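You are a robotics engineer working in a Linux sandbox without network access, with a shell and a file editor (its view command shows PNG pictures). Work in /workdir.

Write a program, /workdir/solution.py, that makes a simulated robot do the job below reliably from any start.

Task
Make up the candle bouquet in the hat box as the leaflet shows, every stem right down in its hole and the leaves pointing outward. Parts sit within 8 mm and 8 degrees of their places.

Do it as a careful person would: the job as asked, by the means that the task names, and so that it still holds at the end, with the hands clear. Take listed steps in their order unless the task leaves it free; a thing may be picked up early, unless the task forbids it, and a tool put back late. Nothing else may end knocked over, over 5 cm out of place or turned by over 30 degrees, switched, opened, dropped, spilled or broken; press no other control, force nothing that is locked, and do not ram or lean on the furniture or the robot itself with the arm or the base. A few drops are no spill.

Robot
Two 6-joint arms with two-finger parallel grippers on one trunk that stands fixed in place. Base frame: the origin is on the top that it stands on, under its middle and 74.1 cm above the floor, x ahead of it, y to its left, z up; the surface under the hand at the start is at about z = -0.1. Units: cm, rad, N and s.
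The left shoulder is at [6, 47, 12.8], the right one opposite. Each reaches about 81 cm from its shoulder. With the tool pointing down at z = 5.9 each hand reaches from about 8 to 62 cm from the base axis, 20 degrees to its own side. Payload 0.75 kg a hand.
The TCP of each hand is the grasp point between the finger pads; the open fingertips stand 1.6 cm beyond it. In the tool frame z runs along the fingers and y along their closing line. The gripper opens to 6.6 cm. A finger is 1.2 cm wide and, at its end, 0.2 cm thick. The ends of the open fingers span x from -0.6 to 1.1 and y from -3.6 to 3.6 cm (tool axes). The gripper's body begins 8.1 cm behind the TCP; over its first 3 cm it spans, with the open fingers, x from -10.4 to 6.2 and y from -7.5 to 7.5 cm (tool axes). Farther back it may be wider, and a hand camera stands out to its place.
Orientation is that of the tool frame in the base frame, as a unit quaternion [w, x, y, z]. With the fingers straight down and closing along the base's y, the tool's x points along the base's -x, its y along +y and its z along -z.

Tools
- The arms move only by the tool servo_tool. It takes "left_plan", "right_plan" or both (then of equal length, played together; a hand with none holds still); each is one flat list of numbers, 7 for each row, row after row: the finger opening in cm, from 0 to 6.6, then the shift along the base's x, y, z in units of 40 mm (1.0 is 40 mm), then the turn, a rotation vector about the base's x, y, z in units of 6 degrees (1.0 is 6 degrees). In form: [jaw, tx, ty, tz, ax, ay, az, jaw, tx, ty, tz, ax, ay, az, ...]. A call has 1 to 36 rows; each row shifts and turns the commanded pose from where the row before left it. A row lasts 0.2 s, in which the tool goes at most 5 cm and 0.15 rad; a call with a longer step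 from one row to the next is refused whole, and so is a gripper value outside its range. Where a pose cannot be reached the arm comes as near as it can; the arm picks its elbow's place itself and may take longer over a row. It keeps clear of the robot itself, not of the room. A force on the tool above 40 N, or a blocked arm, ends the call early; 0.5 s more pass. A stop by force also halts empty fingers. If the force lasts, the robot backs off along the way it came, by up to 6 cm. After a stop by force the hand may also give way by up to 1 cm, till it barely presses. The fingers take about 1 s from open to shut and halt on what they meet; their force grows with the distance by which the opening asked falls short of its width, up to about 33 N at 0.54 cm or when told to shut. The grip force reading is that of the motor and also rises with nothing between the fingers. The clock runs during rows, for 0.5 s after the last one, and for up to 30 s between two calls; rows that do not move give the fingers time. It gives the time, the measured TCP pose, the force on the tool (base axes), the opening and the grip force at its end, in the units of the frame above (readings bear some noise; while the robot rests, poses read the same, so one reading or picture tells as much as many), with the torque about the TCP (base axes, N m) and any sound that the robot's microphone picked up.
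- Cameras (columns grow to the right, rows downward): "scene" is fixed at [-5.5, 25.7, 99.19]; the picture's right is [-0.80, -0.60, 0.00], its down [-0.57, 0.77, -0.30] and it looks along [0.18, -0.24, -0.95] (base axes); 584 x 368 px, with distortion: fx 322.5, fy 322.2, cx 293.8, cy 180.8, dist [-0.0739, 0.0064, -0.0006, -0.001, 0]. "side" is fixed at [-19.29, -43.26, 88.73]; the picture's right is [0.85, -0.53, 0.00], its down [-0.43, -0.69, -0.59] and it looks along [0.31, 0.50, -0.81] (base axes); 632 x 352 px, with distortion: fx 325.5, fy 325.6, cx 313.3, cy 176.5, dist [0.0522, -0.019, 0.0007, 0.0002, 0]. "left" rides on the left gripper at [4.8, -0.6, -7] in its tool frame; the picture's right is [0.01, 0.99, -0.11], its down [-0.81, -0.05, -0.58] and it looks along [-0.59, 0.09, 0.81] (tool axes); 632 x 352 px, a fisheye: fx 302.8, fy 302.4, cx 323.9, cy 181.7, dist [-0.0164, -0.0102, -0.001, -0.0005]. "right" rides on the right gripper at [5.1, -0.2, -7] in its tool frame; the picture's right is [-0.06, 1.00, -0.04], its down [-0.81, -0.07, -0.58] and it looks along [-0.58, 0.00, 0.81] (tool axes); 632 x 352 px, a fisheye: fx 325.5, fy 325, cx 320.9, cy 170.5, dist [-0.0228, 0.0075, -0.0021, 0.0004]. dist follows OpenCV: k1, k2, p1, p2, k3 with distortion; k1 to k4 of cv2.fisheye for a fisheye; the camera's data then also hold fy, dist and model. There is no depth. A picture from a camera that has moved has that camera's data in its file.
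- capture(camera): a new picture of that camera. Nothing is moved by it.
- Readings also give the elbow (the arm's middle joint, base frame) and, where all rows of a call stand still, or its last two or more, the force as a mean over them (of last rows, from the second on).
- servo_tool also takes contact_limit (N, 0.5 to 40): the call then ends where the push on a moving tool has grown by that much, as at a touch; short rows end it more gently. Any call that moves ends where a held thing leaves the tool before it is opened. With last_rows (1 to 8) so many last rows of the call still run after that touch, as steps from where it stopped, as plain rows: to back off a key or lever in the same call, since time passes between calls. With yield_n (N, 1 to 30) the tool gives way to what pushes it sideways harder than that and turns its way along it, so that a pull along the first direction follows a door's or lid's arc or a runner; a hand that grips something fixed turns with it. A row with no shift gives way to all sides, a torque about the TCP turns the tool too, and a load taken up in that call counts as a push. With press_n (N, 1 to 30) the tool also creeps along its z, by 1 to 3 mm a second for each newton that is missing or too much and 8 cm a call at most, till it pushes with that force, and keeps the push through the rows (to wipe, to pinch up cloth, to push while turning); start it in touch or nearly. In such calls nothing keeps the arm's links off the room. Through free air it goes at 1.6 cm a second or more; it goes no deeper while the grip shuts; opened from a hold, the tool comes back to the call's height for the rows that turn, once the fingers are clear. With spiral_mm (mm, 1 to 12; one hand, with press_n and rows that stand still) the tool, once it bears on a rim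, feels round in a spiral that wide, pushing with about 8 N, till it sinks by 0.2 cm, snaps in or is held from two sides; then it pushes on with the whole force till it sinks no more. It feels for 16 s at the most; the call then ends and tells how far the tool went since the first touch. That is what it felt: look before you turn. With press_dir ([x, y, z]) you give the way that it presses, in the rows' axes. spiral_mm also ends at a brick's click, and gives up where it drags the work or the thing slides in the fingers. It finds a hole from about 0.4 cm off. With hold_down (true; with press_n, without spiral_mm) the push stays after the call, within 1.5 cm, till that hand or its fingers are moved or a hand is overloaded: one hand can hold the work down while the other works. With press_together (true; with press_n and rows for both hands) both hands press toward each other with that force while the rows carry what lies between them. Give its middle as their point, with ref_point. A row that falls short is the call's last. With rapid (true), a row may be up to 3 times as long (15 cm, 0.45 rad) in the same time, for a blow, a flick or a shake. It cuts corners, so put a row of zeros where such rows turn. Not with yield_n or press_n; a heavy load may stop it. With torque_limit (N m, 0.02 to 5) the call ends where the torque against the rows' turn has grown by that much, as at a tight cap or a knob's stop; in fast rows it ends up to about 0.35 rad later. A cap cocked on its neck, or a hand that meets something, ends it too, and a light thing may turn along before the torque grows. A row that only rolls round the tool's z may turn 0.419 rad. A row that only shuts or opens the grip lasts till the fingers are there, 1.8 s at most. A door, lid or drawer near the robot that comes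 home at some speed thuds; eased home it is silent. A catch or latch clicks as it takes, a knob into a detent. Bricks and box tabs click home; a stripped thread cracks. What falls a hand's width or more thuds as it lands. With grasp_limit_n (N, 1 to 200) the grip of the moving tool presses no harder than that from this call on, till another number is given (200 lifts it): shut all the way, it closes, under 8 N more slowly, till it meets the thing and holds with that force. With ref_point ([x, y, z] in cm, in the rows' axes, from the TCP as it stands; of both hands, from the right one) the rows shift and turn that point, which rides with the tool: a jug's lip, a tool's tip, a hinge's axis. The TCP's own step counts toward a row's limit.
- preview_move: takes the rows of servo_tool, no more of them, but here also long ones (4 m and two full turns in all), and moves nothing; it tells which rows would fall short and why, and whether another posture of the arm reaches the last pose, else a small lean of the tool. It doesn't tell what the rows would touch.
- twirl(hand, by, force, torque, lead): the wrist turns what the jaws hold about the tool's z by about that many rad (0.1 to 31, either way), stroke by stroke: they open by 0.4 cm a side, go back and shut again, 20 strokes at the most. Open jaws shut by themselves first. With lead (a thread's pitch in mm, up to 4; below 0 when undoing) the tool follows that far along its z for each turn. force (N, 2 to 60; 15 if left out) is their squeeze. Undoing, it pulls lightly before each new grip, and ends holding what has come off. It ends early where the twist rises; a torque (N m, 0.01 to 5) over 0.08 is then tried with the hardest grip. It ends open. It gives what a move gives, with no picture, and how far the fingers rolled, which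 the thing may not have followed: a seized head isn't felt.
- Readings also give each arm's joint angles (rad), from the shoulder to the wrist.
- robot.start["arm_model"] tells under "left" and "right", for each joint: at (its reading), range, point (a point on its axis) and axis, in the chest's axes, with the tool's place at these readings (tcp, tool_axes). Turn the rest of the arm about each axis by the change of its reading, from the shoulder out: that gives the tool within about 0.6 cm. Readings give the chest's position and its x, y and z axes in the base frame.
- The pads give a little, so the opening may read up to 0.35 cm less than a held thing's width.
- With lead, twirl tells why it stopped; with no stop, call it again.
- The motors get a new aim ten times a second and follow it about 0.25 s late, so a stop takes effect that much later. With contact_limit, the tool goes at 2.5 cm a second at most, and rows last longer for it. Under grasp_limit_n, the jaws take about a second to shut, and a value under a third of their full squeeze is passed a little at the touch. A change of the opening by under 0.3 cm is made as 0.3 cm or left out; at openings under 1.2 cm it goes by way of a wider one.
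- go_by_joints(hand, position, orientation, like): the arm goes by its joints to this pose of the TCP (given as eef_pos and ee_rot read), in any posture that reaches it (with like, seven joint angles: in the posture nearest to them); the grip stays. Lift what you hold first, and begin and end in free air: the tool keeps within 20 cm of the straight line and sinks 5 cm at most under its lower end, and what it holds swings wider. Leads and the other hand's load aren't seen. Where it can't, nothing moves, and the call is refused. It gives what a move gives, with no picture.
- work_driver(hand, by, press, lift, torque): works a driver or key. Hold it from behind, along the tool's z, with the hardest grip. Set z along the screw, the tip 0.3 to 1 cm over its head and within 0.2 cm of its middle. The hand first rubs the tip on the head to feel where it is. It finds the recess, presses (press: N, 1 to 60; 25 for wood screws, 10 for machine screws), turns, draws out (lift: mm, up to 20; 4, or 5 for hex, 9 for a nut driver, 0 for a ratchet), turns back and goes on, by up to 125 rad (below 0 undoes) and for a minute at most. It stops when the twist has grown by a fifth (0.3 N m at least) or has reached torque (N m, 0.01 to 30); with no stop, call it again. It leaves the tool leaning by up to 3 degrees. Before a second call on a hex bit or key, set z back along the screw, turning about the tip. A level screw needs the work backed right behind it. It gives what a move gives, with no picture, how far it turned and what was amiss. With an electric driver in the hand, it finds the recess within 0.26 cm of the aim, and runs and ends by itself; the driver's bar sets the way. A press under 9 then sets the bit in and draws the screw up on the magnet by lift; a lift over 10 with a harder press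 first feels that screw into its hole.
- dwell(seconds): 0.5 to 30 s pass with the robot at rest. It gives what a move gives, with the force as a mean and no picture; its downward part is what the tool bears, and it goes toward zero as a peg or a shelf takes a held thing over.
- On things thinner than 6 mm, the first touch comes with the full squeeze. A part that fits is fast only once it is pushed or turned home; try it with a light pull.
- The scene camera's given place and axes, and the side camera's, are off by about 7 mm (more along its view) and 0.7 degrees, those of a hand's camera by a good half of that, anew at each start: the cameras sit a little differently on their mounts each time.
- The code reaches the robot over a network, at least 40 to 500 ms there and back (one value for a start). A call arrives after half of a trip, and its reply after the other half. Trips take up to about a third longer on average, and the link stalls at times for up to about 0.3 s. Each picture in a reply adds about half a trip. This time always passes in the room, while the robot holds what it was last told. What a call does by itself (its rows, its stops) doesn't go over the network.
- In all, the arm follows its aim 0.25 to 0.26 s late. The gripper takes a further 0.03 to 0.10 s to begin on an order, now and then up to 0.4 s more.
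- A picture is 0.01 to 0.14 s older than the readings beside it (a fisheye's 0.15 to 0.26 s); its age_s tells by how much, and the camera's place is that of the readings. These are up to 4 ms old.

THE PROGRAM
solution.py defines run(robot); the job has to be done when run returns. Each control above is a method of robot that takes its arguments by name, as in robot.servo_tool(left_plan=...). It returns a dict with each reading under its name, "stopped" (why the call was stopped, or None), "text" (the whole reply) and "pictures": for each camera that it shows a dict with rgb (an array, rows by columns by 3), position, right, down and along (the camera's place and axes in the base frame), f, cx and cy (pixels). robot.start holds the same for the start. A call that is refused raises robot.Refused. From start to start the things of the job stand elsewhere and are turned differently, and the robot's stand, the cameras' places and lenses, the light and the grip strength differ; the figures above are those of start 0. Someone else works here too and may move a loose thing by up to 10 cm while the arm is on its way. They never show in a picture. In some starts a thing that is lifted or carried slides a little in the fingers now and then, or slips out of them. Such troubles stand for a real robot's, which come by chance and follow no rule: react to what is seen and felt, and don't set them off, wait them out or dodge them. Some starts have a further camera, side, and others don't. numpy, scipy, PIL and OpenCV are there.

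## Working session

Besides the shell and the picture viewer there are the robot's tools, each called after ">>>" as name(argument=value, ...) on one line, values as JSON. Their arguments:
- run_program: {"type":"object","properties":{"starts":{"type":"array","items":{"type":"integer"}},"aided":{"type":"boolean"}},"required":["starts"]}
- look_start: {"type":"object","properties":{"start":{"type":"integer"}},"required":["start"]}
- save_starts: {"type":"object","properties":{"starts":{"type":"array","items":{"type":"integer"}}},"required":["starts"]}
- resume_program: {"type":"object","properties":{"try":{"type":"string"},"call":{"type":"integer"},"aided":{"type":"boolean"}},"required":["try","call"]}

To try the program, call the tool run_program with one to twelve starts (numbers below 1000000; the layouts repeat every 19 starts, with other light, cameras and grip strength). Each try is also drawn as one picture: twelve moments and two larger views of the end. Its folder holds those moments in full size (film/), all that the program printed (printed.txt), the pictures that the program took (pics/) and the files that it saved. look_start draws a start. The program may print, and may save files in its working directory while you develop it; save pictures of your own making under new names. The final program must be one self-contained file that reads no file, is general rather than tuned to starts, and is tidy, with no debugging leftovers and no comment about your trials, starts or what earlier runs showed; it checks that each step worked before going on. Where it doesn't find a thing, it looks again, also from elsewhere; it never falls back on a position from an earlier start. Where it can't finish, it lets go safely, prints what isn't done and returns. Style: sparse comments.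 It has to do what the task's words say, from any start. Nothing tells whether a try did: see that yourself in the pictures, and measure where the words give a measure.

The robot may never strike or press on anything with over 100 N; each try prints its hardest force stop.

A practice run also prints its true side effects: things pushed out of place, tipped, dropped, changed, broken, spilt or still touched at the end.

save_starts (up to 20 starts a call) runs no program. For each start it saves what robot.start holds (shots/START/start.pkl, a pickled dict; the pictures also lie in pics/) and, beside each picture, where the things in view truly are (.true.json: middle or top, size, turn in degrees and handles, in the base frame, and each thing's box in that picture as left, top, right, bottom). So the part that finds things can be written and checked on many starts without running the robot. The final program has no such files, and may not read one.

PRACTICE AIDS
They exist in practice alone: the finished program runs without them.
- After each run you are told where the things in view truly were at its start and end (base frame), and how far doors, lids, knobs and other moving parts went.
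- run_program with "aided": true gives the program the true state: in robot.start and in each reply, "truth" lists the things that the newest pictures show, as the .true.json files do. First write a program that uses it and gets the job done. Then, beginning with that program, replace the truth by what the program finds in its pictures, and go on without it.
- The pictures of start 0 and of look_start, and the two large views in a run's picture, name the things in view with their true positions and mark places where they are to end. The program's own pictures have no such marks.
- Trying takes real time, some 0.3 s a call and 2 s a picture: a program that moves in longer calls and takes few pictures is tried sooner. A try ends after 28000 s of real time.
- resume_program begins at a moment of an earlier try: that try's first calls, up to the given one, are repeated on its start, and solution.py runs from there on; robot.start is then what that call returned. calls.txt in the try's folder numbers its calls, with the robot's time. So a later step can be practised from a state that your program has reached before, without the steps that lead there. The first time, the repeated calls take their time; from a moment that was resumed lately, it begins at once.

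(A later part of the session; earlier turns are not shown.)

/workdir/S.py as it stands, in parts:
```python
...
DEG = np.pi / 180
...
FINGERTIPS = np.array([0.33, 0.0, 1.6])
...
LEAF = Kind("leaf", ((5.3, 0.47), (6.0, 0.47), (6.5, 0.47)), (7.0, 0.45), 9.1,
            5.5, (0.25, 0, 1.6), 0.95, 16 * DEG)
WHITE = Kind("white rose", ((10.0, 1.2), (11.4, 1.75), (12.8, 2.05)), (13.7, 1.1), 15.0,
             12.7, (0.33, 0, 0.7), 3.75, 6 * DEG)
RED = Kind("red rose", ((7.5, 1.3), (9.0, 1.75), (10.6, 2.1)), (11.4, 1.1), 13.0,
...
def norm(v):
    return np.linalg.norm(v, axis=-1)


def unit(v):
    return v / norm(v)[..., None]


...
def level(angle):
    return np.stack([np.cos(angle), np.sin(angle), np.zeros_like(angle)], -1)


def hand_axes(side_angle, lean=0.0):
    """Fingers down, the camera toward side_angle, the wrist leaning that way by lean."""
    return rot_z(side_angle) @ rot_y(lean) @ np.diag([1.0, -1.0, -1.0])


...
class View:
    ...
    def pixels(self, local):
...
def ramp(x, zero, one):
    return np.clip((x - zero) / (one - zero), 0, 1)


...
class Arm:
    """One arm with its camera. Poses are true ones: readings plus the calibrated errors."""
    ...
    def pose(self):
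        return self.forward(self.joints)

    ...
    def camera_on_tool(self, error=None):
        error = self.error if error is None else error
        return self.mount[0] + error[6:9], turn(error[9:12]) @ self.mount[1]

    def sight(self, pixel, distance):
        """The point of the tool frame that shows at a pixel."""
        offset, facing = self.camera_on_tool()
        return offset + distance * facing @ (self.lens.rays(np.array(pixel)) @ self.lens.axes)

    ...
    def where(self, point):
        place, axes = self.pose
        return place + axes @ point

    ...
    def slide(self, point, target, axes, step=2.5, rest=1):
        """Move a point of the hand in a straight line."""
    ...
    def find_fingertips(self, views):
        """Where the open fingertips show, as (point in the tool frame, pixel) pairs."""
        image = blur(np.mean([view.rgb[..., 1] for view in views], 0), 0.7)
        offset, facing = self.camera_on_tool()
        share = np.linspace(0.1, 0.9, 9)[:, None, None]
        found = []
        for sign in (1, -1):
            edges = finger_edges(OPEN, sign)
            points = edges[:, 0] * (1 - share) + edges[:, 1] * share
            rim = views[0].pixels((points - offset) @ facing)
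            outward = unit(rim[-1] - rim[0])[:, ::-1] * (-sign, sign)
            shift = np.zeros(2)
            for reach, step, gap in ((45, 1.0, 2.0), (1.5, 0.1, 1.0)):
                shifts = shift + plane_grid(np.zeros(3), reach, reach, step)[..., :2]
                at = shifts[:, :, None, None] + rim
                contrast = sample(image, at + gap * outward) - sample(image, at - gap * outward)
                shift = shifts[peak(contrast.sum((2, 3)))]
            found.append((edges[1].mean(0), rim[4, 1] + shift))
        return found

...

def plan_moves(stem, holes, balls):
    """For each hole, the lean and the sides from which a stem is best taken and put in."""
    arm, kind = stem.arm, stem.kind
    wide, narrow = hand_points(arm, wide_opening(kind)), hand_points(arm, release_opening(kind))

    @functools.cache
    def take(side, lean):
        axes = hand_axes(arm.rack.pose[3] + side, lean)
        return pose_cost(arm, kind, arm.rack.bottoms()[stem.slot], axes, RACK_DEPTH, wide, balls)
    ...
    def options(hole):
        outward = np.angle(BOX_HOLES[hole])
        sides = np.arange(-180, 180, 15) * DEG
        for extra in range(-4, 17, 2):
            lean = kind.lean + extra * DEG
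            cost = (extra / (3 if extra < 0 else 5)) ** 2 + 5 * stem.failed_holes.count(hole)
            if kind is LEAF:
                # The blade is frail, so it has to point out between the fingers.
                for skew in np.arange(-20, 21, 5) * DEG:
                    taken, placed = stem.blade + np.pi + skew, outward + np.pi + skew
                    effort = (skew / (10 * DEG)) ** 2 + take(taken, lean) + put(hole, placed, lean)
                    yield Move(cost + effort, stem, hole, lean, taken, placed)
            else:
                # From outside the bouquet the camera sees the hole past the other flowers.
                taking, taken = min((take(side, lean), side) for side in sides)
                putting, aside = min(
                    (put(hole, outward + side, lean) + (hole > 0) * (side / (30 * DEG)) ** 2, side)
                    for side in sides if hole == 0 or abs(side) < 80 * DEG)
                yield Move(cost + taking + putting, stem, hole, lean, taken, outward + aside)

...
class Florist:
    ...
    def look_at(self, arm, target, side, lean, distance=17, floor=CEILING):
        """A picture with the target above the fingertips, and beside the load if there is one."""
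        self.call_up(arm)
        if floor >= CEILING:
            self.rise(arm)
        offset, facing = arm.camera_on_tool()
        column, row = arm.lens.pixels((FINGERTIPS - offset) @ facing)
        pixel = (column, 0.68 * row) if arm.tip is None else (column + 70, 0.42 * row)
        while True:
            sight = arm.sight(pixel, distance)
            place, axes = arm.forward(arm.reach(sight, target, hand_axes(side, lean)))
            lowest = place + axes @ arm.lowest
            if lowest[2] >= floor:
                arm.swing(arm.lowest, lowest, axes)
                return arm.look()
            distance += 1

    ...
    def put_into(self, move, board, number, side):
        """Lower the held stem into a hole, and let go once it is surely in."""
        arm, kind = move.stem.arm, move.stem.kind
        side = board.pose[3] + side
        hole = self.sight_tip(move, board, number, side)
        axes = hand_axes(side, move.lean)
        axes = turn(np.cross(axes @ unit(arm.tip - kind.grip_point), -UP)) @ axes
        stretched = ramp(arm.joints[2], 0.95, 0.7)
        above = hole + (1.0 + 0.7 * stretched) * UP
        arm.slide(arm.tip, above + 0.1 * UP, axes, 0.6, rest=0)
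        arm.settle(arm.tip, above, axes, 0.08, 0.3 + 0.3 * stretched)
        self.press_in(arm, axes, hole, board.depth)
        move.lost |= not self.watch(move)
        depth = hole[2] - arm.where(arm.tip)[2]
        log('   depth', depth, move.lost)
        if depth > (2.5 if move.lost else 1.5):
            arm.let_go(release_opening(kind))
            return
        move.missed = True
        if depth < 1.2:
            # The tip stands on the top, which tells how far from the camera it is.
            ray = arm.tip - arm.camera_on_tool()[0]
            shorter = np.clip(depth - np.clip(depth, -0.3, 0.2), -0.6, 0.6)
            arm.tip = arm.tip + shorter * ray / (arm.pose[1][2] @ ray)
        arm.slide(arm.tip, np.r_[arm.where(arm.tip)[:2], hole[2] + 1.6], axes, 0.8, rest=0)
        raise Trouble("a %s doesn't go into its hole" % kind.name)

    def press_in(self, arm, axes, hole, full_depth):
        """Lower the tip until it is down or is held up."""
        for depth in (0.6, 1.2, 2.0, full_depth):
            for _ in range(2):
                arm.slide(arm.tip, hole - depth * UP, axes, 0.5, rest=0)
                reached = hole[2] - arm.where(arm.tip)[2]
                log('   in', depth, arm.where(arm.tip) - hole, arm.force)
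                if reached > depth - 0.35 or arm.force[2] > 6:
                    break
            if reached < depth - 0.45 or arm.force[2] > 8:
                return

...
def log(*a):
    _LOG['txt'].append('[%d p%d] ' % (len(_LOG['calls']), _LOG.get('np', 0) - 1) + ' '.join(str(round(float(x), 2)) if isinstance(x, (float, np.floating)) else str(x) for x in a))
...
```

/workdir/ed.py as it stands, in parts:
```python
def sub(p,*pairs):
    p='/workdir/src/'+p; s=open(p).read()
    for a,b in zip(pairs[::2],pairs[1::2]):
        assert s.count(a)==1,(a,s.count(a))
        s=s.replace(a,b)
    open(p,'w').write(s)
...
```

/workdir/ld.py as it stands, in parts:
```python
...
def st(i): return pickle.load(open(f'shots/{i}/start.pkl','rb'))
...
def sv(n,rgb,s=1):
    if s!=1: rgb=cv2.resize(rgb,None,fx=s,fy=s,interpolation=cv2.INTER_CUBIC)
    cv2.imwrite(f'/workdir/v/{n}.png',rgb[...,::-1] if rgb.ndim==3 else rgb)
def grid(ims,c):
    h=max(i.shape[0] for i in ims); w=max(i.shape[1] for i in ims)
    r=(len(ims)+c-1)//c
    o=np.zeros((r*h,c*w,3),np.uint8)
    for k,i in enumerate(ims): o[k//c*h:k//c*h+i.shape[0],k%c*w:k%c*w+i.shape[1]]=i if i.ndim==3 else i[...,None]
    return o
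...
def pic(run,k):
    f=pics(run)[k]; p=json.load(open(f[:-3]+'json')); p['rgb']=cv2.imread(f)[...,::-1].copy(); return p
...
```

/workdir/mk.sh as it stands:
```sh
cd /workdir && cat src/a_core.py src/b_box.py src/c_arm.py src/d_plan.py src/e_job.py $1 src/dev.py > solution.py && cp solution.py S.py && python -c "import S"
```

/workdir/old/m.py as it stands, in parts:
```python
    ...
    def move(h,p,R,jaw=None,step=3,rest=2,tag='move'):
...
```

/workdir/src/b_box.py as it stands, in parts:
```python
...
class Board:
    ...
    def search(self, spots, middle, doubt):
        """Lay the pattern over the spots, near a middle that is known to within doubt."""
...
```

```bash
cd /workdir; python -c "
from ld import *
for k in range(73,101): 
    p=pic('030_start128266',k); print(k,np.round(p['position'],2),np.round(p['along'],3))
print()
for k in range(72,79): 
    p=pic('031_start128266',k); print(k,np.round(p['position'],2),np.round(p['along'],3))
o=[pic('030_start128266',k)['rgb'][0:220,190:400] for k in (74,75,76,77,78,80)]+[pic('031_start128266',k)['rgb'][0:220,190:400] for k in (73,74,75,76,77,78)]
sv('a',grid(o,6),1.25)
"
```

```text
73 [ 13.29 -28.11  28.16] [ 0.501  0.526 -0.687]
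74 [ 18.32 -24.01  19.68] [ 0.499  0.546 -0.673]
75 [ 18.24 -23.92  19.58] [ 0.498  0.545 -0.675]
76 [ 20.5  -14.55  38.93] [ 0.271  0.676 -0.685]
77 [15.7  -5.21 26.25] [ 0.258  0.675 -0.691]
78 [17.31 -4.97 24.6 ] [ 0.257  0.708 -0.657]
79 [ 17.62 -34.43  38.93] [ 0.512  0.522 -0.682]
80 [ 18.64 -25.44  23.99] [ 0.506  0.54  -0.672]
81 [ 20.8  -14.61  39.1 ] [ 0.266  0.675 -0.688]
82 [15.39 -5.38 26.2 ] [ 0.253  0.682 -0.686]
83 [17.39 -5.12 24.64] [ 0.247  0.693 -0.677]
84 [ 17.87 -33.95  39.15] [ 0.508  0.513 -0.692]
85 [ 18.65 -25.13  24.15] [ 0.504  0.54  -0.674]
86 [ 20.7  -14.38  37.93] [ 0.264  0.675 -0.689]
87 [15.72 -5.47 25.82] [ 0.26   0.683 -0.682]
88 [17.65 -5.09 24.02] [ 0.244  0.7   -0.672]
89 [ 18.   -34.02  38.4 ] [ 0.502  0.509 -0.699]
90 [ 18.67 -25.17  23.3 ] [ 0.504  0.538 -0.675]
91 [ 20.4  -14.06  38.19] [ 0.267  0.674 -0.689]
92 [15.55 -5.13 24.69] [ 0.254  0.676 -0.692]
93 [17.68 -5.15 23.97] [ 0.241  0.695 -0.677]
94 [ 17.76 -33.85  37.88] [ 0.507  0.518 -0.69 ]
95 [ 18.46 -25.08  23.37] [ 0.509  0.536 -0.674]
96 [ 18.48 -23.78  21.07] [ 0.487  0.557 -0.672]
97 [ 16.21 -23.43  22.79] [ 0.507  0.543 -0.67 ]
98 [ 18.7  -23.76  20.91] [ 0.484  0.557 -0.675]
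99 [ 18.44 -24.98  22.86] [ 0.507  0.544 -0.669]
100 [ 18.56 -23.72  20.81] [ 0.476  0.554 -0.683]

72 [ 13.39 -28.18  27.54] [ 0.493  0.532 -0.689]
73 [ 18.25 -24.06  19.57] [ 0.489  0.556 -0.672]
74 [ 18.45 -23.99  19.55] [ 0.485  0.546 -0.683]
75 [ 20.64 -14.88  38.99] [ 0.27   0.674 -0.688]
76 [15.93 -5.19 26.83] [ 0.262  0.682 -0.683]
77 [17.38 -5.08 21.41] [ 0.257  0.689 -0.678]
78 [17.35 -4.96 25.34] [ 0.259  0.68  -0.686]
```

View /workdir/v/a.png

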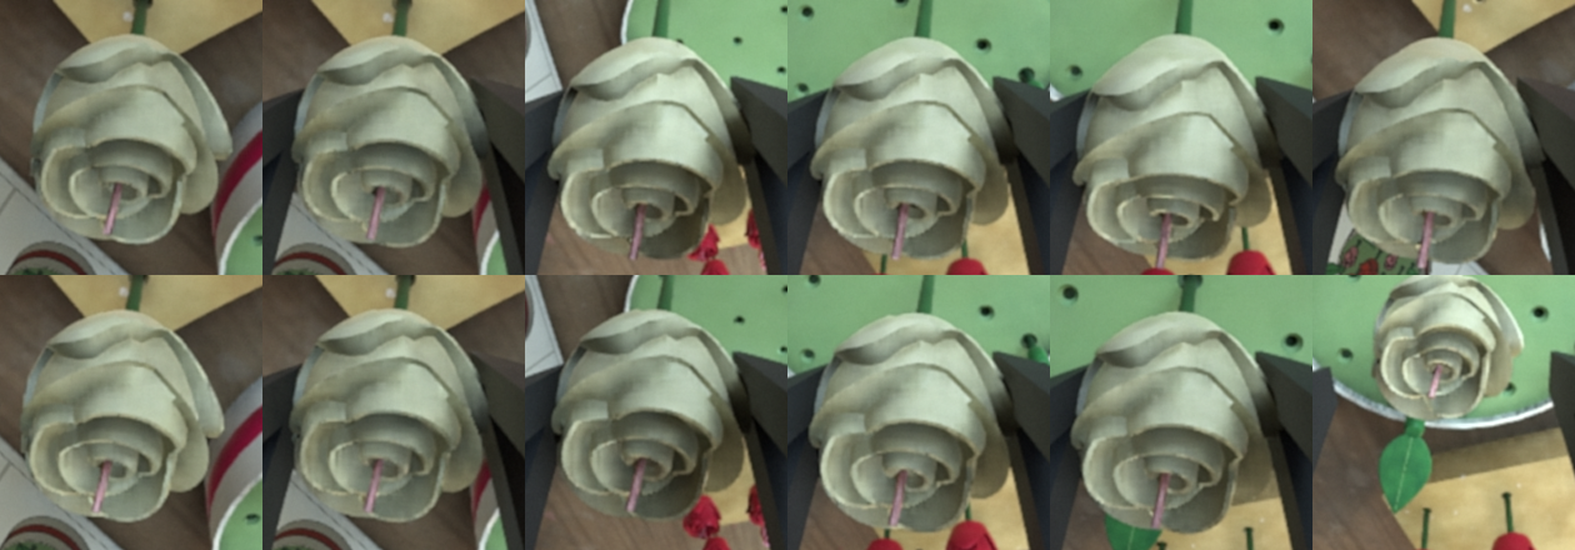

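```bash
cd /workdir; cat > t3.py <<'E'
import glob,re,numpy as np,collections
np.set_printoptions(suppress=True,precision=2,linewidth=200)
D=collections.defaultdict(list); none=collections.Counter(); tot=collections.Counter(); miss=collections.defaultdict(list)
for f in sorted(glob.glob('runs/02[0459]_*/log.txt')):
    txt=open(f).read()
    for blk in txt.split('MOVE ')[1:]:
        m=re.match(r'(.*?) (left|right) slot (\d+) hole (\d+) cost (\S+) \[\s*(\S+)',blk); kind=m[1]; lean=float(m[6])
        t=re.search(r'   tip (none|(\S+) \[(.*?)\] \[(.*?)\])',blk)
        if not t: continue
        tot[kind,lean]+=1
        if t[1]=='none': none[kind,lean]+=1; continue
        d=np.array(t[3].split(),float); p=np.array(t[4].split(),float)
        D[kind].append((lean,*d,p[1],"doesn't go" in blk))
for k,v in D.items():
    v=np.array(v); print(k,len(v),'dx',np.percentile(v[:,1],[0,1,3,10,50,90,97,99,100]),'row',np.percentile(v[:,4],[0,1,3,10,50]),'miss',v[:,5].sum(), 'miss rows',v[v[:,5]>0][:,4])
print(sorted(tot.items())); print(none)
E
python t3.py; cat src/chaos.py src/chaos2.py; sed -n 1,75p src/b_box.py
```

```text
leaf 239 dx [-0.2  -0.18 -0.13 -0.06  0.02  0.11  0.22  0.46  0.78] row [-5.57  6.41 13.88 22.54 52.3 ] miss 4.0 miss rows [55.83 49.66 56.07 30.7 ]
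white rose 48 dx [-0.24 -0.2  -0.15 -0.13  0.02  0.18  0.21  0.8   1.3 ] row [-5.82 -4.69 -3.3   4.19 43.11] miss 0.0 miss rows []
red rose 240 dx [-0.82 -0.36 -0.28 -0.12  0.02  0.14  0.28  0.32  0.7 ] row [-24.34   1.06   5.28  14.15  43.94] miss 5.0 miss rows [30.38 19.28 36.17 38.15 41.29]
bud 234 dx [-0.72 -0.24 -0.2  -0.11  0.    0.13  0.2   0.33  0.54] row [-9.61 -0.05  5.77 14.84 45.01] miss 2.0 miss rows [44.99 64.54]
[(('bud', 4.0), 1), (('bud', 6.0), 2), (('bud', 8.0), 2), (('bud', 10.0), 188), (('bud', 12.0), 9), (('bud', 14.0), 11), (('bud', 16.0), 8), (('bud', 18.0), 9), (('bud', 22.0), 4), (('leaf', 14.0), 11), (('leaf', 16.0), 146), (('leaf', 18.0), 9), (('leaf', 20.0), 24), (('leaf', 22.0), 20), (('leaf', 24.0), 11), (('leaf', 26.0), 8), (('leaf', 28.0), 6), (('leaf', 32.0), 4), (('red rose', 6.0), 181), (('red rose', 8.0), 30), (('red rose', 10.0), 4), (('red rose', 12.0), 7), (('red rose', 14.0), 10), (('red rose', 18.0), 8), (('white rose', 6.0), 35), (('white rose', 8.0), 13)]
Counter()


_rng = np.random.default_rng(1)
_pi, _ins, _st = Florist.press_in, Florist.insert, Florist.sight_tip
def _press(self, arm, axes, hole, full):
    if _rng.random() < 0.2:
        for d in (0.6, 1.2, _rng.uniform(1.6, 2.6)):
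            arm.slide(arm.tip, hole - d * UP, axes, 0.5, rest=0)
            r = hole[2] - arm.where(arm.tip)[2]
            log('   in', d, arm.where(arm.tip) - hole, arm.force)
            if r < d - 0.45 or arm.force[2] > 8: return r
        log('CHAOS early', r)
        return r
    return _pi(self, arm, axes, hole, full)
def insert(self, move):
    if not hasattr(move, 'dice'):
        move.dice = _rng.random()
        if move.dice > 0.9 or len(self.filled) in (13, 15):
            d = np.r_[_rng.uniform(2, 9) * level(_rng.uniform(0, 7)), _rng.normal() * 0.2]; log('CHAOS box', d, move.stem.arm.box.pose)
            for a in self.arms: a.box.pose += d
    _ins(self, move)
def sight_tip(self, move, *a):
    h = _st(self, move, *a)
    if _rng.random() < 0.5 and not hasattr(move, 'm'):
        move.m = 1; d = np.array([_rng.choice((-1, 1)) * _rng.uniform(0.3, 0.9), _rng.uniform(-0.3, 0.3), 0]); log('CHAOS tip', d)
        move.stem.arm.tip = move.stem.arm.tip + d
    return h
Florist.press_in, Florist.insert, Florist.sight_tip = _press, insert, sight_tip
_init = Florist.__init__
def _init2(self, robot):
    global _rng
    _rng = np.random.default_rng(int(1000 * abs(robot.start['left_eef_pos'][0]))); _init(self, robot)
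Florist.__init__ = _init2


_rng = np.random.default_rng(1)
_po, _pi, _tk = Florist.pull_out, Florist.press_in, Florist.take
def _pull(self, stem):
    arm = stem.arm
    dice = _rng.random() if not stem.failed_holes else 1
    if dice < 0.55:
        tilt = _rng.choice((-1, 1)) * _rng.uniform(4, 9) * DEG
        log('CHAOS jam', tilt / DEG)
        def slide(point, target, axes, step, rest):
            del arm.slide
            Arm.slide(arm, point, arm.where(point) + 0.5 * UP, turn(tilt * level(bearing(axes[:, 0]))) @ axes, step, rest=0)
            Arm.slide(arm, point, target, turn(tilt * level(bearing(axes[:, 0]))) @ axes, step, rest=0)
        arm.slide = slide
    elif dice < 0.68:
        log('CHAOS slip in slot')
        arm.slide(arm.tip, arm.where(arm.tip) + 1.0 * UP, arm.pose[1], 0.8, rest=0)
        raise Slipped
    _po(self, stem)
def _press(self, arm, axes, hole, full):
    if full == BOX_DEPTH and _rng.random() < 0.25:
        _pi(self, arm, axes, hole, 2.2)
        if hole[2] - arm.where(arm.tip)[2] > 1.8:
            log('CHAOS slip in hole')
            raise Slipped
        return
    _pi(self, arm, axes, hole, full)
def _take(self, move):
    if not move.stem.failed_holes and _rng.random() < 0.15:
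        d = np.r_[_rng.uniform(2, 6) * level(_rng.uniform(0, 7)), _rng.normal() * 0.15]
        log('CHAOS rack', d, move.stem.arm.rack.pose)
        move.stem.arm.rack.pose += d
    _tk(self, move)
Florist.pull_out, Florist.press_in, Florist.take = _pull, _press, _take
_init = Florist.__init__
def _init2(self, robot):
    global _rng
    _rng = np.random.default_rng(int(1000 * abs(robot.start['left_eef_pos'][0]))); _init(self, robot)
Florist.__init__ = _init2


# ---------------------------------------------------------------- the hat box and the racks

class Board:
    """Something with a pattern of upright holes, at a pose (x, y, z, yaw)."""

    def __init__(self, pattern, depth, finder, pose):
        self.pattern, self.depth, self.finder = pattern, depth, finder
        self.pose = np.array(pose, float)

    def holes(self, pose=None):
        x, y, z, yaw = self.pose if pose is None else pose
        flat = complex(x, y) + self.pattern * np.exp(1j * yaw)
        return np.c_[flat.real, flat.imag, np.full(len(flat), z)]

    def bottoms(self):
        return self.holes() - self.depth * UP

    def outward(self, number):
        return self.pose[3] + np.angle(self.pattern[number])

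    def spots(self, view):
        return view.at_height(self.finder(view, self.pose[:3]), self.pose[2])

    def name(self, spots, tolerance):
        """The spots that lie on a hole, and the numbers of those holes."""
        spot, numbers = np.nonzero(norm(spots[:, None] - self.holes()) < tolerance)
        return spots[spot], numbers

    def search(self, spots, middle, doubt):
        """Lay the pattern over the spots, near a middle that is known to within doubt."""
        if not len(spots):
            self.pose[:2] = middle[:2]
            return
        seen = spots[:, 0] + 1j * spots[:, 1]
        fits = []
        for twist in np.arange(-90, 90, 1.5) * DEG:
            middles = seen[:, None] - self.pattern * np.exp(1j * (self.pose[3] + twist))
            tried = middles.ravel()
            gaps = abs(middles - tried[:, None, None]).min(2)
            cost = (np.minimum(gaps / 0.8, 1).sum(1) + 0.5 * abs(twist)
                    + (abs(tried - complex(*middle[:2])) / doubt) ** 2)
            best = tried[cost.argmin()]
            fits.append((cost.min(), best.real, best.imag, self.pose[2], self.pose[3] + twist))
        self.pose = np.array(min(fits)[1:])

    def adjust(self, spots, numbers):
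        """Shift and turn the pose a little, onto spots of known holes."""
        holes = self.holes()[numbers]
        middle = holes.mean(0)
        levers, misses = holes - middle, spots - holes
        twist = np.cross(levers, misses)[:, 2].sum() / ((levers ** 2).sum() + 15)
        place = spots.mean(0) + rot_z(twist) @ (self.pose[:3] - middle)
        self.pose = np.r_[place, self.pose[3] + twist]

    def track(self, view):
        """Follow a small shift. Gives the holes seen, by number, or None if the board has moved."""
        all_spots = self.spots(view)
        spots, numbers = self.name(all_spots, 0.65)
        log('   track', len(all_spots), numbers, (spots - self.holes()[numbers])[:, :2].mean(0) if len(spots) else '', norm(spots - self.holes()[numbers]).max(initial=0))
        if len(spots) < len(all_spots) / 2:
            return None
        if len(spots):
            self.adjust(spots, numbers)
        return dict(zip(numbers, spots))


def spot_box(views, z):
    """The middle of the green disc, or None."""
    grid = plane_grid(np.array([18.0, 0.0, z]), 30, 36, 0.25)
    foam = np.mean([foam_likeness(sample(blur(view.rgb, 0.8), view.project(grid)))
                    * view.shows(view.project(grid)) for view in views], 0)
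    score = ring_mean(foam, 0, 38) - 0.5 * ring_mean(foam, 40, 48)
    best = peak(score)
```

```bash
cd /workdir; cat > t2.py <<'E'
import S,glob,json,numpy as np,pickle
from ld import *
np.set_printoptions(suppress=True,precision=0,linewidth=200)
class R: pass
arms=[]
for i in list(range(0,39))+list(range(100,160)):
    r=R(); r.start=st(i)
    arms+=[S.Arm(r,side) for side in ('left','right')]
for kind in (S.WHITE,S.RED,S.BUD,S.LEAF):
  for lean in ((-2,0,2,4,6,8,10) if kind is not S.LEAF else (12,16,24)):
    rows=[]
    for a in arms:
        o,f=a.camera_on_tool()
        ax=S.hand_axes(0,lean*S.DEG)
        tip=np.array(kind.grip_point)+(-kind.grip_height*S.UP)@ax
        along=S.unit(tip-kind.grip_point)
        head=np.array([tip-h*along+(rad+0.2,0,0) for h,rad in kind.head])
        t=a.lens.pixels((tip-o)@f)[1]
        rows.append((t,a.lens.pixels((head-o)@f)[:,1].min()-t))
    print(kind.name,lean,*np.percentile(rows,[0,2,10,50,100],axis=0).T)
E
python t2.py; ls *.py
```

```text
white rose -2 [ 15.  30.  39.  64. 101.] [ 4.  6.  9. 16. 28.]
white rose 0 [ 8. 23. 33. 58. 94.] [10. 12. 14. 21. 34.]
white rose 2 [ 1. 16. 27. 51. 88.] [15. 17. 19. 26. 38.]
white rose 4 [-6. 10. 20. 45. 82.] [20. 22. 24. 31. 42.]
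white rose 6 [-12.   3.  14.  39.  75.] [24. 26. 29. 36. 46.]
white rose 8 [-19.  -4.   7.  32.  69.] [29. 31. 34. 40. 50.]
white rose 10 [-26. -10.   1.  26.  63.] [34. 36. 38. 44. 54.]
red rose -2 [ 22.  37.  47.  72. 110.] [-5. -2.  1.  7. 16.]
red rose 0 [ 16.  31.  41.  66. 104.] [ 1.  3.  6. 12. 20.]
red rose 2 [10. 25. 36. 60. 98.] [ 6.  7. 10. 15. 23.]
red rose 4 [ 4. 19. 30. 55. 92.] [10. 12. 14. 18. 26.]
red rose 6 [-2. 13. 24. 49. 87.] [14. 15. 17. 21. 29.]
red rose 8 [-9.  7. 18. 42. 81.] [17. 18. 20. 24. 32.]
red rose 10 [-15.   1.  12.  37.  75.] [20. 21. 23. 27. 36.]
bud -2 [ 31.  46.  56.  80. 119.] [12. 14. 16. 20. 27.]
bud 0 [ 25.  40.  51.  75. 114.] [16. 18. 19. 23. 30.]
bud 2 [ 20.  35.  45.  70. 109.] [20. 21. 22. 26. 33.]
bud 4 [ 14.  29.  40.  65. 104.] [23. 24. 25. 29. 36.]
bud 6 [ 9. 24. 35. 60. 99.] [25. 27. 28. 32. 40.]
bud 8 [ 3. 19. 30. 54. 94.] [28. 30. 31. 35. 43.]
bud 10 [-3. 13. 24. 49. 89.] [31. 33. 34. 38. 46.]
leaf 12 [ 14.  30.  41.  66. 107.] [46. 50. 51. 55. 63.]
leaf 16 [  6.  22.  34.  58. 100.] [52. 56. 58. 62. 70.]
leaf 24 [-9.  7. 20. 44. 86.] [65. 69. 71. 76. 85.]
S.py
cam0.py
ed.py
final.py
lay.py
ld.py
solution.py
sta.py
t1.py
t2.py
t3.py
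tb.py
tc.py
tc2.py
tc3.py
tcmd.py
tf.py
th.py
tj.py
tj2.py
tk.py
tk2.py
tl.py
tm.py
tn.py
tp.py
tq.py
tr.py
ts.py
tt.py
tv.py
tw.py
ty.py
ty2.py
ty3.py
ty4.py
ty5.py
tz.py
```

```bash
cd /workdir; cat ed.py; cat > t1.py <<'E'
from ed import *
sub('a_core.py','12.7, (0.33, 0, 0.7), 3.75, 6 * DEG)','12.7, (0.33, 0, 0.7), 3.75, 2 * DEG)')
sub('c_arm.py','''    def sight(self, pixel, distance):''','''    def pixels(self, points):
        """Where points of the tool frame show in the hand's pictures."""
        offset, facing = self.camera_on_tool()
        return self.lens.pixels((points - offset) @ facing)

    def sight(self, pixel, distance):''',
'''        offset, facing = self.camera_on_tool()
        share = np.linspace(0.1, 0.9, 9)''','''        share = np.linspace(0.1, 0.9, 9)''',
'rim = views[0].pixels((points - offset) @ facing)','rim = self.pixels(points)')
sub('e_job.py','''        offset, facing = arm.camera_on_tool()
        column, row = arm.lens.pixels((FINGERTIPS - offset) @ facing)
''','''        column, row = arm.pixels(FINGERTIPS)
''',
'''        if depth < 1.2:
            # The tip stands on the top, which tells how far from the camera it is.
            ray = arm.tip - arm.camera_on_tool()[0]
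            shorter = np.clip(depth - np.clip(depth, -0.3, 0.2), -0.6, 0.6)
            arm.tip = arm.tip + shorter * ray / (arm.pose[1][2] @ ray)
''','''        if depth < 1.2 and arm.pixels(arm.tip)[1] < 5:
            self.tilt_into_view(arm, kind, side)
        elif depth < 1.2:
            # The tip stands on the top, which tells how far from the camera it is.
            ray = arm.tip - arm.camera_on_tool()[0]
            shorter = np.clip(depth - np.clip(depth, -0.3, 0.2), -0.6, 0.6)
            arm.tip = arm.tip + shorter * ray / (arm.pose[1][2] @ ray)
''',
'''    def press_in(self''','''    def tilt_into_view(self, arm, kind, side):
        """Pivot a stem in the fingers while it stands on its tip, which is out of the picture."""
        head, length = arm.where(kind.grip_point), norm(arm.tip - kind.grip_point)
        tip = arm.where(arm.tip)
        arm.slide(kind.grip_point, head + 0.1 * length * level(side), arm.pose[1], 0.4, rest=0)
        log('   PIVOT', arm.tip, arm.pixels(arm.tip), arm.where(kind.grip_point) - head, arm.force)
        arm.tip = kind.grip_point + length * unit(tip - arm.where(kind.grip_point)) @ arm.pose[1]
        log('   ->', arm.tip, arm.pixels(arm.tip))

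    def press_in(self''')
sub('d_plan.py','''def plan_moves(''','''def sight_cost(arm, kind, lean):
    """How close a held stem's tip comes to leaving the picture or to hiding behind its head."""
    up = hand_axes(0.0, lean)[2]
    outline = [(height - kind.grip_height) * up + (radius, 0, 0)
               for height, radius in ((0, 0), *kind.head)]
    tip, *head = arm.pixels(kind.grip_point + np.array(outline))[:, 1]
    return 7 * ramp(min(tip, min(head) - tip - 3), 22, 2) ** 2


def plan_moves(''',
'''            cost = (extra / (3 if extra < 0 else 5)) ** 2 + 5 * stem.failed_holes.count(hole)
''','''            cost = ((extra / (3 if extra < 0 else 5)) ** 2 + sight_cost(arm, kind, lean)
                    + 5 * stem.failed_holes.count(hole))
''')
E
python t1.py
cat > src/chaos3.py <<'E'


_st, _ds, _sc = Florist.sight_tip, Florist.do_step, sight_cost
def sight_cost(arm, kind, lean):
    row = arm.pixels(kind.grip_point - kind.grip_height * hand_axes(0.0, lean)[2])[1]
    return min(((row + 5) / 4) ** 2, 5)
def sight_tip(self, move, *a):
    h = _st(self, move, *a); arm = move.stem.arm
    if not hasattr(move, 'm') and arm.pixels(arm.tip)[1] < 4:
        move.m = 1; d = _rng.choice((-1, 1, 1)) * _rng.uniform(0.6, 0.9); log('CHAOS hole', d)
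        h = h + d * level(a[-1])
    return h
def do_step(self, kind):
    if kind is not LEAF: _ds(self, kind)
Florist.sight_tip, Florist.do_step = sight_tip, do_step
_init = Florist.__init__
def _init2(self, robot):
    global _rng
    _rng = np.random.default_rng(int(1000 * abs(robot.start['left_eef_pos'][0]))); _init(self, robot)
Florist.__init__ = _init2
E
sh mk.sh src/chaos3.py; cat > t2.py <<'E'
import S,numpy as np
from ld import *
class R: pass
o=[]
for i in list(range(0,39))+list(range(100,160)):
    r=R(); r.start=st(i); k=S.RED
    rows=[int(S.Arm(r,side).pixels(k.grip_point-k.grip_height*S.hand_axes(0.,k.lean)[2])[1]) for side in ('left','right')]
    o.append((min(rows),i,i%19,rows))
print(sorted(o)[:20])
E
python t2.py
```

```text
def sub(p,*pairs):
    p='/workdir/src/'+p; s=open(p).read()
    for a,b in zip(pairs[::2],pairs[1::2]):
        assert s.count(a)==1,(a,s.count(a))
        s=s.replace(a,b)
    open(p,'w').write(s)
def between(p,a,b,new):
    p='/workdir/src/'+p; s=open(p).read()
    assert s.count(a)==1,(a,s.count(a))
    i=s.index(a); j=s.index(b,i)
    open(p,'w').write(s[:i]+new+s[j:])
[(-2, 116, 2, [78, -2]), (2, 17, 17, [2, 21]), (7, 154, 2, [69, 7]), (10, 118, 4, [10, 79]), (13, 131, 17, [15, 13]), (15, 108, 13, [15, 59]), (17, 33, 14, [17, 60]), (18, 110, 15, [18, 68]), (18, 151, 18, [73, 18]), (19, 140, 7, [19, 19]), (20, 142, 9, [40, 20]), (22, 28, 9, [32, 22]), (22, 109, 14, [22, 48]), (22, 117, 3, [54, 22]), (22, 120, 6, [22, 37]), (22, 127, 13, [22, 72]), (23, 30, 11, [23, 66]), (23, 152, 0, [76, 23]), (24, 5, 5, [56, 24]), (24, 13, 13, [67, 24])]
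```

>>> run_program(starts=[116,131,140,128266], aided=true)

```text
start 116: the program ran to its end; ended at 1057 s after 598 calls; force stops 0; side effects: none; picture: runs/032_start116/film.png
truly, at the start (base frame, cm): hat box middle [20.5, 3.2, 3.0], turned -60.0 degrees; wax leaf middle [1.2, 26.4, 4.7], turned -177.0 degrees; wax leaf middle [1.7, 18.4, 4.7], turned -177.0 degrees; wax leaf middle [8.2, 26.8, 4.7], turned -177.0 degrees; wax leaf middle [2.9, -22.7, 4.7], turned -171.0 degrees; wax leaf middle [4.1, -30.6, 4.7], turned -171.0 degrees; stem rosebud middle [10.9, 19.0, 5.6], turned 93.0 degrees; stem rosebud middle [17.3, 27.4, 5.6], turned -160.0 degrees; stem rosebud middle [11.8, -21.2, 5.6], turned -155.0 degrees; stem rosebud middle [13.0, -29.2, 5.6], turned -102.0 degrees; stem rosebud middle [18.8, -20.4, 5.6], turned -49.0 degrees; stem rose middle [17.9, 19.5, 6.7], turned 93.0 degrees; stem rose middle [24.3, 27.9, 6.7], turned 146.0 degrees; stem rose middle [24.6, 19.9, 6.7], turned -161.0 degrees; stem rose middle [19.9, -28.2, 6.7], turned -102.0 degrees; stem rose middle [27.0, -27.0, 6.7], turned -18.0 degrees
truly, at the end (base frame, cm): hat box middle [20.4, 3.2, 3.0], turned -61.0 degrees; wax leaf middle [1.2, 26.4, 4.7], turned -176.0 degrees; wax leaf middle [1.7, 18.4, 4.7], turned -176.0 degrees; wax leaf middle [8.2, 26.8, 4.7], turned -176.0 degrees; wax leaf middle [2.9, -22.7, 4.7], turned -171.0 degrees; wax leaf middle [4.1, -30.6, 4.7], turned -171.0 degrees; stem rosebud middle [23.8, 10.5, 7.8], turned 50.0 degrees; stem rosebud middle [14.5, 8.8, 7.8], turned -71.0 degrees; stem rosebud middle [13.2, -0.8, 7.8], turned 162.0 degrees; stem rosebud middle [21.8, -4.8, 7.8], turned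 86.0 degrees; stem rosebud middle [28.4, 2.3, 7.8], turned 55.0 degrees; stem rose middle [19.4, 8.2, 8.9], turned 56.0 degrees; stem rose middle [24.9, 5.8, 8.9], turned 37.0 degrees; stem rose middle [15.1, 4.0, 8.9], turned -111.0 degrees; stem rose middle [18.0, -1.5, 8.9], turned -41.0 degrees; stem rose middle [24.0, -0.3, 8.9], turned 84.0 degrees
Not done: the bouquet lacks leaf, leaf, leaf, leaf, leaf.

start 131: the program ran to its end; ended at 1032 s after 613 calls; force stops 0; side effects: none; picture: runs/032_start131/film.png
truly, at the start (base frame, cm): hat box middle [18.0, -2.9, 3.0], turned -104.0 degrees; wax leaf middle [1.8, 29.2, 4.6], turned 171.0 degrees; wax leaf middle [0.6, 21.3, 4.6], turned 171.0 degrees; wax leaf middle [8.8, 28.1, 4.6], turned 171.0 degrees; wax leaf middle [0.1, -21.7, 4.6], turned 174.0 degrees; wax leaf middle [-0.7, -29.7, 4.6], turned 174.0 degrees; stem rosebud middle [9.4, 19.8, 5.6], turned 112.0 degrees; stem rosebud middle [17.8, 26.8, 5.6], turned 134.0 degrees; stem rosebud middle [9.1, -22.6, 5.6], turned -173.0 degrees; stem rosebud middle [8.5, -30.7, 5.6], turned -174.0 degrees; stem rosebud middle [16.1, -23.5, 5.6], turned -64.0 degrees; stem rose middle [16.6, 18.9, 6.7], turned 62.0 degrees; stem rose middle [24.7, 25.7, 6.7], turned 134.0 degrees; stem rose middle [23.3, 17.8, 6.7], turned 164.0 degrees; stem rose middle [15.2, -31.4, 6.7], turned -106.0 degrees; stem rose middle [22.1, -32.2, 6.7], turned -64.0 degrees
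truly, at the end (base frame, cm): hat box middle [18.0, -2.9, 3.0], turned -104.0 degrees; wax leaf middle [1.8, 29.3, 4.6], turned 171.0 degrees; wax leaf middle [0.5, 21.4, 4.6], turned 171.0 degrees; wax leaf middle [8.7, 28.2, 4.6], turned 171.0 degrees; wax leaf middle [0.1, -21.9, 4.6], turned 174.0 degrees; wax leaf middle [-0.8, -29.8, 4.6], turned 174.0 degrees; stem rosebud middle [17.4, 5.1, 7.8], turned 96.0 degrees; stem rosebud middle [25.6, 0.1, 7.8], turned 98.0 degrees; stem rosebud middle [23.1, -9.1, 7.8], turned -155.0 degrees; stem rosebud middle [13.6, -9.8, 7.8], turned -73.0 degrees; stem rosebud middle [10.0, -1.0, 7.8], turned -148.0 degrees; stem rose middle [14.5, 1.2, 8.9], turned 85.0 degrees; stem rose middle [20.9, 1.4, 8.9], turned 68.0 degrees; stem rose middle [13.0, -4.9, 8.9], turned -147.0 degrees; stem rose middle [18.3, -8.2, 8.9], turned 72.0 degrees; stem rose middle [23.0, -4.3, 8.9], turned 151.0 degrees
Not done: the bouquet lacks leaf, leaf, leaf, leaf, leaf.

start 140: the program ran to its end; ended at 980 s after 601 calls; force stops 0; side effects: none; picture: runs/032_start140/film.png
truly, at the start (base frame, cm): hat box middle [19.1, -1.5, 3.1], turned -87.0 degrees; wax leaf middle [-3.7, 26.6, 4.7], turned -172.0 degrees; wax leaf middle [-2.6, 18.6, 4.7], turned -171.0 degrees; wax leaf middle [3.2, 27.6, 4.7], turned -172.0 degrees; wax leaf middle [-0.1, -23.0, 4.7], turned -170.0 degrees; wax leaf middle [1.2, -30.9, 4.7], turned -170.0 degrees; stem rosebud middle [6.3, 20.0, 5.7], turned 98.0 degrees; stem rosebud middle [12.2, 28.8, 5.7], turned -173.0 degrees; stem rosebud middle [8.7, -21.4, 5.7], turned -132.0 degrees; stem rosebud middle [10.3, -29.3, 5.7], turned -101.0 degrees; stem rosebud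 middle [15.7, -20.4, 5.7], turned -48.0 degrees; stem rose middle [13.4, 21.1, 6.8], turned 98.0 degrees; stem rose middle [19.1, 30.1, 6.8], turned 165.0 degrees; stem rose middle [20.2, 22.0, 6.8], turned -156.0 degrees; stem rose middle [17.0, -28.2, 6.8], turned -98.0 degrees; stem rose middle [23.9, -27.1, 6.8], turned -48.0 degrees
truly, at the end (base frame, cm): hat box middle [19.1, -1.5, 3.1], turned -87.0 degrees; wax leaf middle [-3.7, 26.6, 4.7], turned -172.0 degrees; wax leaf middle [-2.6, 18.6, 4.7], turned -171.0 degrees; wax leaf middle [3.2, 27.6, 4.7], turned -172.0 degrees; wax leaf middle [-0.1, -23.0, 4.7], turned -170.0 degrees; wax leaf middle [1.2, -30.9, 4.7], turned -170.0 degrees; stem rosebud middle [16.2, 6.2, 7.9], turned 112.0 degrees; stem rosebud middle [25.5, 3.7, 7.9], turned -4.0 degrees; stem rosebud middle [26.0, -5.9, 7.9], turned -18.0 degrees; stem rosebud middle [10.9, -2.0, 7.9], turned -43.0 degrees; stem rosebud middle [17.1, -9.4, 7.9], turned -29.0 degrees; stem rose middle [20.5, 3.7, 9.0], turned 49.0 degrees; stem rose middle [14.6, 1.3, 9.0], turned -80.0 degrees; stem rose middle [24.5, -1.2, 9.0], turned 79.0 degrees; stem rose middle [15.0, -4.8, 9.0], turned -27.0 degrees; stem rose middle [21.0, -6.5, 9.0], turned 29.0 degrees
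Not done: the bouquet lacks leaf, leaf, leaf, leaf, leaf.

start 128266: the program ran to its end; ended at 1232 s after 635 calls; force stops 0; side effects: none; picture: runs/032_start128266/film.png
truly, at the start (base frame, cm): hat box middle [19.9, -1.0, 2.8], turned -103.0 degrees; wax leaf middle [5.6, 26.6, 4.4], turned 180.0 degrees; wax leaf middle [5.6, 18.6, 4.4], turned 180.0 degrees; wax leaf middle [12.6, 26.6, 4.4], turned 180.0 degrees; wax leaf middle [-0.8, -18.2, 4.4], turned 174.0 degrees; wax leaf middle [-1.7, -26.1, 4.4], turned 175.0 degrees; stem rosebud middle [14.8, 18.7, 5.4], turned 82.0 degrees; stem rosebud middle [21.7, 26.5, 5.4], turned 143.0 degrees; stem rosebud middle [8.2, -19.1, 5.4], turned -170.0 degrees; stem rosebud middle [7.3, -27.1, 5.4], turned -117.0 degrees; stem rosebud middle [15.1, -20.0, 5.4], turned -64.0 degrees; stem rose middle [21.6, 18.6, 6.5], turned 90.0 degrees; stem rose middle [28.8, 26.6, 6.5], turned 143.0 degrees; stem rose middle [28.6, 18.6, 6.5], turned -165.0 degrees; stem rose middle [14.2, -27.8, 6.5], turned -135.0 degrees; stem rose middle [21.2, -28.8, 6.5], turned -64.0 degrees
truly, at the end (base frame, cm): hat box middle [19.9, -1.0, 2.8], turned -103.0 degrees; wax leaf middle [5.6, 26.6, 4.4], turned 180.0 degrees; wax leaf middle [5.6, 18.6, 4.4], turned 180.0 degrees; wax leaf middle [12.6, 26.6, 4.4], turned 180.0 degrees; wax leaf middle [-0.8, -18.2, 4.4], turned 174.0 degrees; wax leaf middle [-1.7, -26.1, 4.4], turned 175.0 degrees; stem rosebud middle [19.2, 7.0, 7.6], turned 72.0 degrees; stem rosebud middle [27.2, 2.1, 7.6], turned 44.0 degrees; stem rosebud middle [25.0, -7.2, 7.6], turned -125.0 degrees; stem rosebud middle [12.0, 0.9, 7.6], turned 29.0 degrees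; stem rosebud middle [15.5, -8.0, 7.6], turned -75.0 degrees; stem rose middle [22.6, 3.6, 8.7], turned 30.0 degrees; stem rose middle [14.9, -3.0, 8.7], turned -149.0 degrees; stem rose middle [16.3, 3.0, 8.7], turned -168.0 degrees; stem rose middle [20.4, -6.1, 8.7], turned 104.0 degrees; stem rose middle [25.0, -2.1, 8.7], turned 92.0 degrees
Not done: the bouquet lacks leaf, leaf, leaf, leaf, leaf.
```

```bash
cd /workdir; cat > t4.py <<'E'
import glob,re,sys
for f in sorted(glob.glob(f'runs/{sys.argv[1]}_*/log.txt')):
    print(f)
    for blk in open(f).read().split('MOVE ')[1:]:
        if 'CHAOS' not in blk and 'RETRY' not in blk: continue
        o=[re.sub(r'slot.*\[\s*(\S+).*',r'\1',blk.split('\n')[0])]
        for l in blk.split('\n')[1:]:
            if m:=re.search(r'p(\d+)\]    tip (\S+) \[\s*(\S+).*\[\s*\S+\s+(\S+?)\s*\]',l): o.append('t%.1f@%d'%(float(m[3]),float(m[4])))
            elif 'tip none' in l: o.append('none')
            elif m:=re.search(r'p(\d+)\]    depth (\S+)',l): o.append('D%s(p%s)'%(m[2],m[1]))
            elif m:=re.search(r'->.*\[\s*\S+\s+(\S+?)\s*\]',l): o.append('PIV%d'%float(m[1]))
            elif m:=re.search(r'CHAOS \S+ (\S+)',l): o.append('C'+m[1])
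            elif 'FAILED' in l or 'SLIP' in l: o.append(l.split()[-1])
            elif 'RETRY' in l and 'go into' not in l: o.append(l.split('RETRY')[1])
        print('  ',*o)
E
python t4.py 032
```

```text
runs/032_start116/log.txt
   white rose right 2. t-0.0@0 C0.77 D-0.29(p35) PIV21 t1.2@2 t1.2@2 t0.0@2 D3.2(p41)
   red rose right 6. t0.0@-8 C0.76 D-0.24(p48) PIV11 t0.5@2 t0.5@2 t-0.0@2 D-0.21(p54) PIV28 none none none none none none none none none none none none D0.17(p63) none none none none none none none none none none none none D3.53(p72)
   red rose right 6. t-0.0@-2 C0.72 D-0.31(p79) PIV16 t0.6@4 t0.7@3 t-0.0@3 D3.18(p85)
   bud right 8. t0.0@-6 C0.8 D-0.08(p127) PIV9 t-0.0@8 t0.0@8 D3.56(p132)
   bud right 8. t-0.0@-4 C0.61 D-0.09(p139) PIV15 t0.4@7 t0.0@7 D3.64(p144)
   bud right 8. t-0.0@-2 C0.74 D-0.07(p151) PIV14 t0.6@2 t0.6@2 t0.0@2 D3.33(p157)
runs/032_start128266/log.txt
   white rose right 4. t0.0@-2 C0.62 D-0.58(p35) PIV14 t0.7@2 t0.7@2 t0.0@2 D3.16(p41)
   red rose right 6. t0.0@-2 C0.84 D-0.21(p48) PIV19 t0.7@5 t0.8@4 t0.0@4 D3.45(p54)
   red rose right 6. t-0.0@-3 C0.86 D-0.1(p61) PIV9 none t0.2@5 t0.4@2 none t0.2@5 none t0.2@7 t0.2@6 D0.31(p69) none t0.2@4 t0.1@3 none t0.3@2 none t-0.0@6 t0.2@2 D0.21(p77) PIV17 none none none none none none none none none none none none D3.35(p86)
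   bud right 10. t0.0@-1 C0.71 D-0.21(p128) PIV13 t0.2@10 t0.0@9 D3.41(p133)
   bud right 10. t0.0@0 C-0.78 D-0.16(p140) PIV17 t-0.1@18 t-0.0@18 D3.51(p145)
   bud right 10. t0.0@-3 C0.82 D-0.06(p152) PIV6 t0.3@2 t0.3@2 t0.0@2 D3.45(p158)
runs/032_start131/log.txt
   white rose right 12. t-0.0@-6 C-0.61 D-0.37(p35) PIV11 t0.2@8 t0.0@7 D3.37(p40)
   red rose right 16. t0.0@-4 C0.8 D-0.45(p47) PIV15 t-0.2@15 t0.0@15 D3.6(p52)
   red rose right 16. t0.0@-8 C-0.74 D-0.25(p59) PIV12 t0.6@2 t0.6@2 t0.0@2 D3.23(p65)
   red rose left 12. t0.0@-2 C0.81 D-0.31(p72) PIV16 t0.5@7 t0.4@8 t0.0@8 D3.32(p78)
   red rose left 12. t-0.0@-2 C-0.65 D-0.25(p85) PIV12 t0.7@2 t0.7@2 t-0.0@2 D3.27(p91)
   red rose left 12. t0.0@-2 C0.67 D-0.16(p98) PIV14 t0.1@13 t0.0@13 D3.09(p103)
   bud left 16. t0.0@2 C-0.87 D-0.15(p110) PIV17 t0.1@13 t-0.0@14 D3.55(p115)
   bud left 18. t-0.0@-5 C0.64 D-0.18(p122) PIV10 t0.0@10 t0.0@9 D3.36(p127)
   bud right 20. t0.0@0 C-0.66 D-0.13(p148) PIV11 t0.3@5 t0.0@4 D2.76(p153)
runs/032_start140/log.txt
   white rose right 10. t-0.0@-6 C0.63 D-0.28(p35) PIV15 t0.4@6 t-0.0@7 D3.76(p40)
   red rose right 14. t-0.0@-1 C0.75 D-0.25(p47) PIV14 t0.2@10 t-0.0@10 D3.38(p52)
   red rose right 14. t-0.0@-7 C-0.8 D-0.14(p59) PIV11 t0.3@5 t0.0@4 D3.27(p64)
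   red rose left 12. t-0.0@0 C-0.77 D1.64(p71)
   red rose left 12. t0.0@-6 C0.88 D-0.06(p78) PIV12 t0.6@2 t0.6@2 t0.0@2 D3.14(p84)
   red rose left 12. t-0.0@-5 C-0.75 D-0.08(p91) PIV10 t0.4@2 t0.0@2 D3.46(p96)
   bud left 16. t0.0@-2 C0.66 D-0.09(p103) PIV19 t-0.0@19 t0.0@18 D3.72(p108)
   bud left 16. t-0.0@-1 C0.78 D-0.15(p115) PIV17 t0.4@8 t0.4@8 t0.0@8 D3.44(p121)
   bud right 18. t-0.0@0 C0.64 D-0.11(p128) PIV15 t0.1@13 t-0.1@21 D3.54(p133)
   bud right 18. t-0.0@-2 C0.88 D-0.08(p140) PIV15 t0.3@10 t0.0@10 D3.49(p145)
   bud right 18. t0.0@-2 C-0.68 D-0.06(p152) PIV12 t0.2@7 t-0.1@11 D3.57(p157)
```

```bash
cd /workdir; python -c "
from ld import *
def f(r,k,x):
    i=pic(r,k)['rgb'][0:130,x:x+170].copy(); cv2.putText(i,str(k),(2,14),0,.5,(255,255,0),1); return i
o=[f('032_start116',k,230) for k in (34,35,37,40,41,41,47,48,50,54,56,62)]+[f('032_start128266',k,215) for k in (34,35,37,40,41,41,60,61,63,69,77,79)]
sv('a',grid(o,6),1.5)
"
```

```text
(no output)
```

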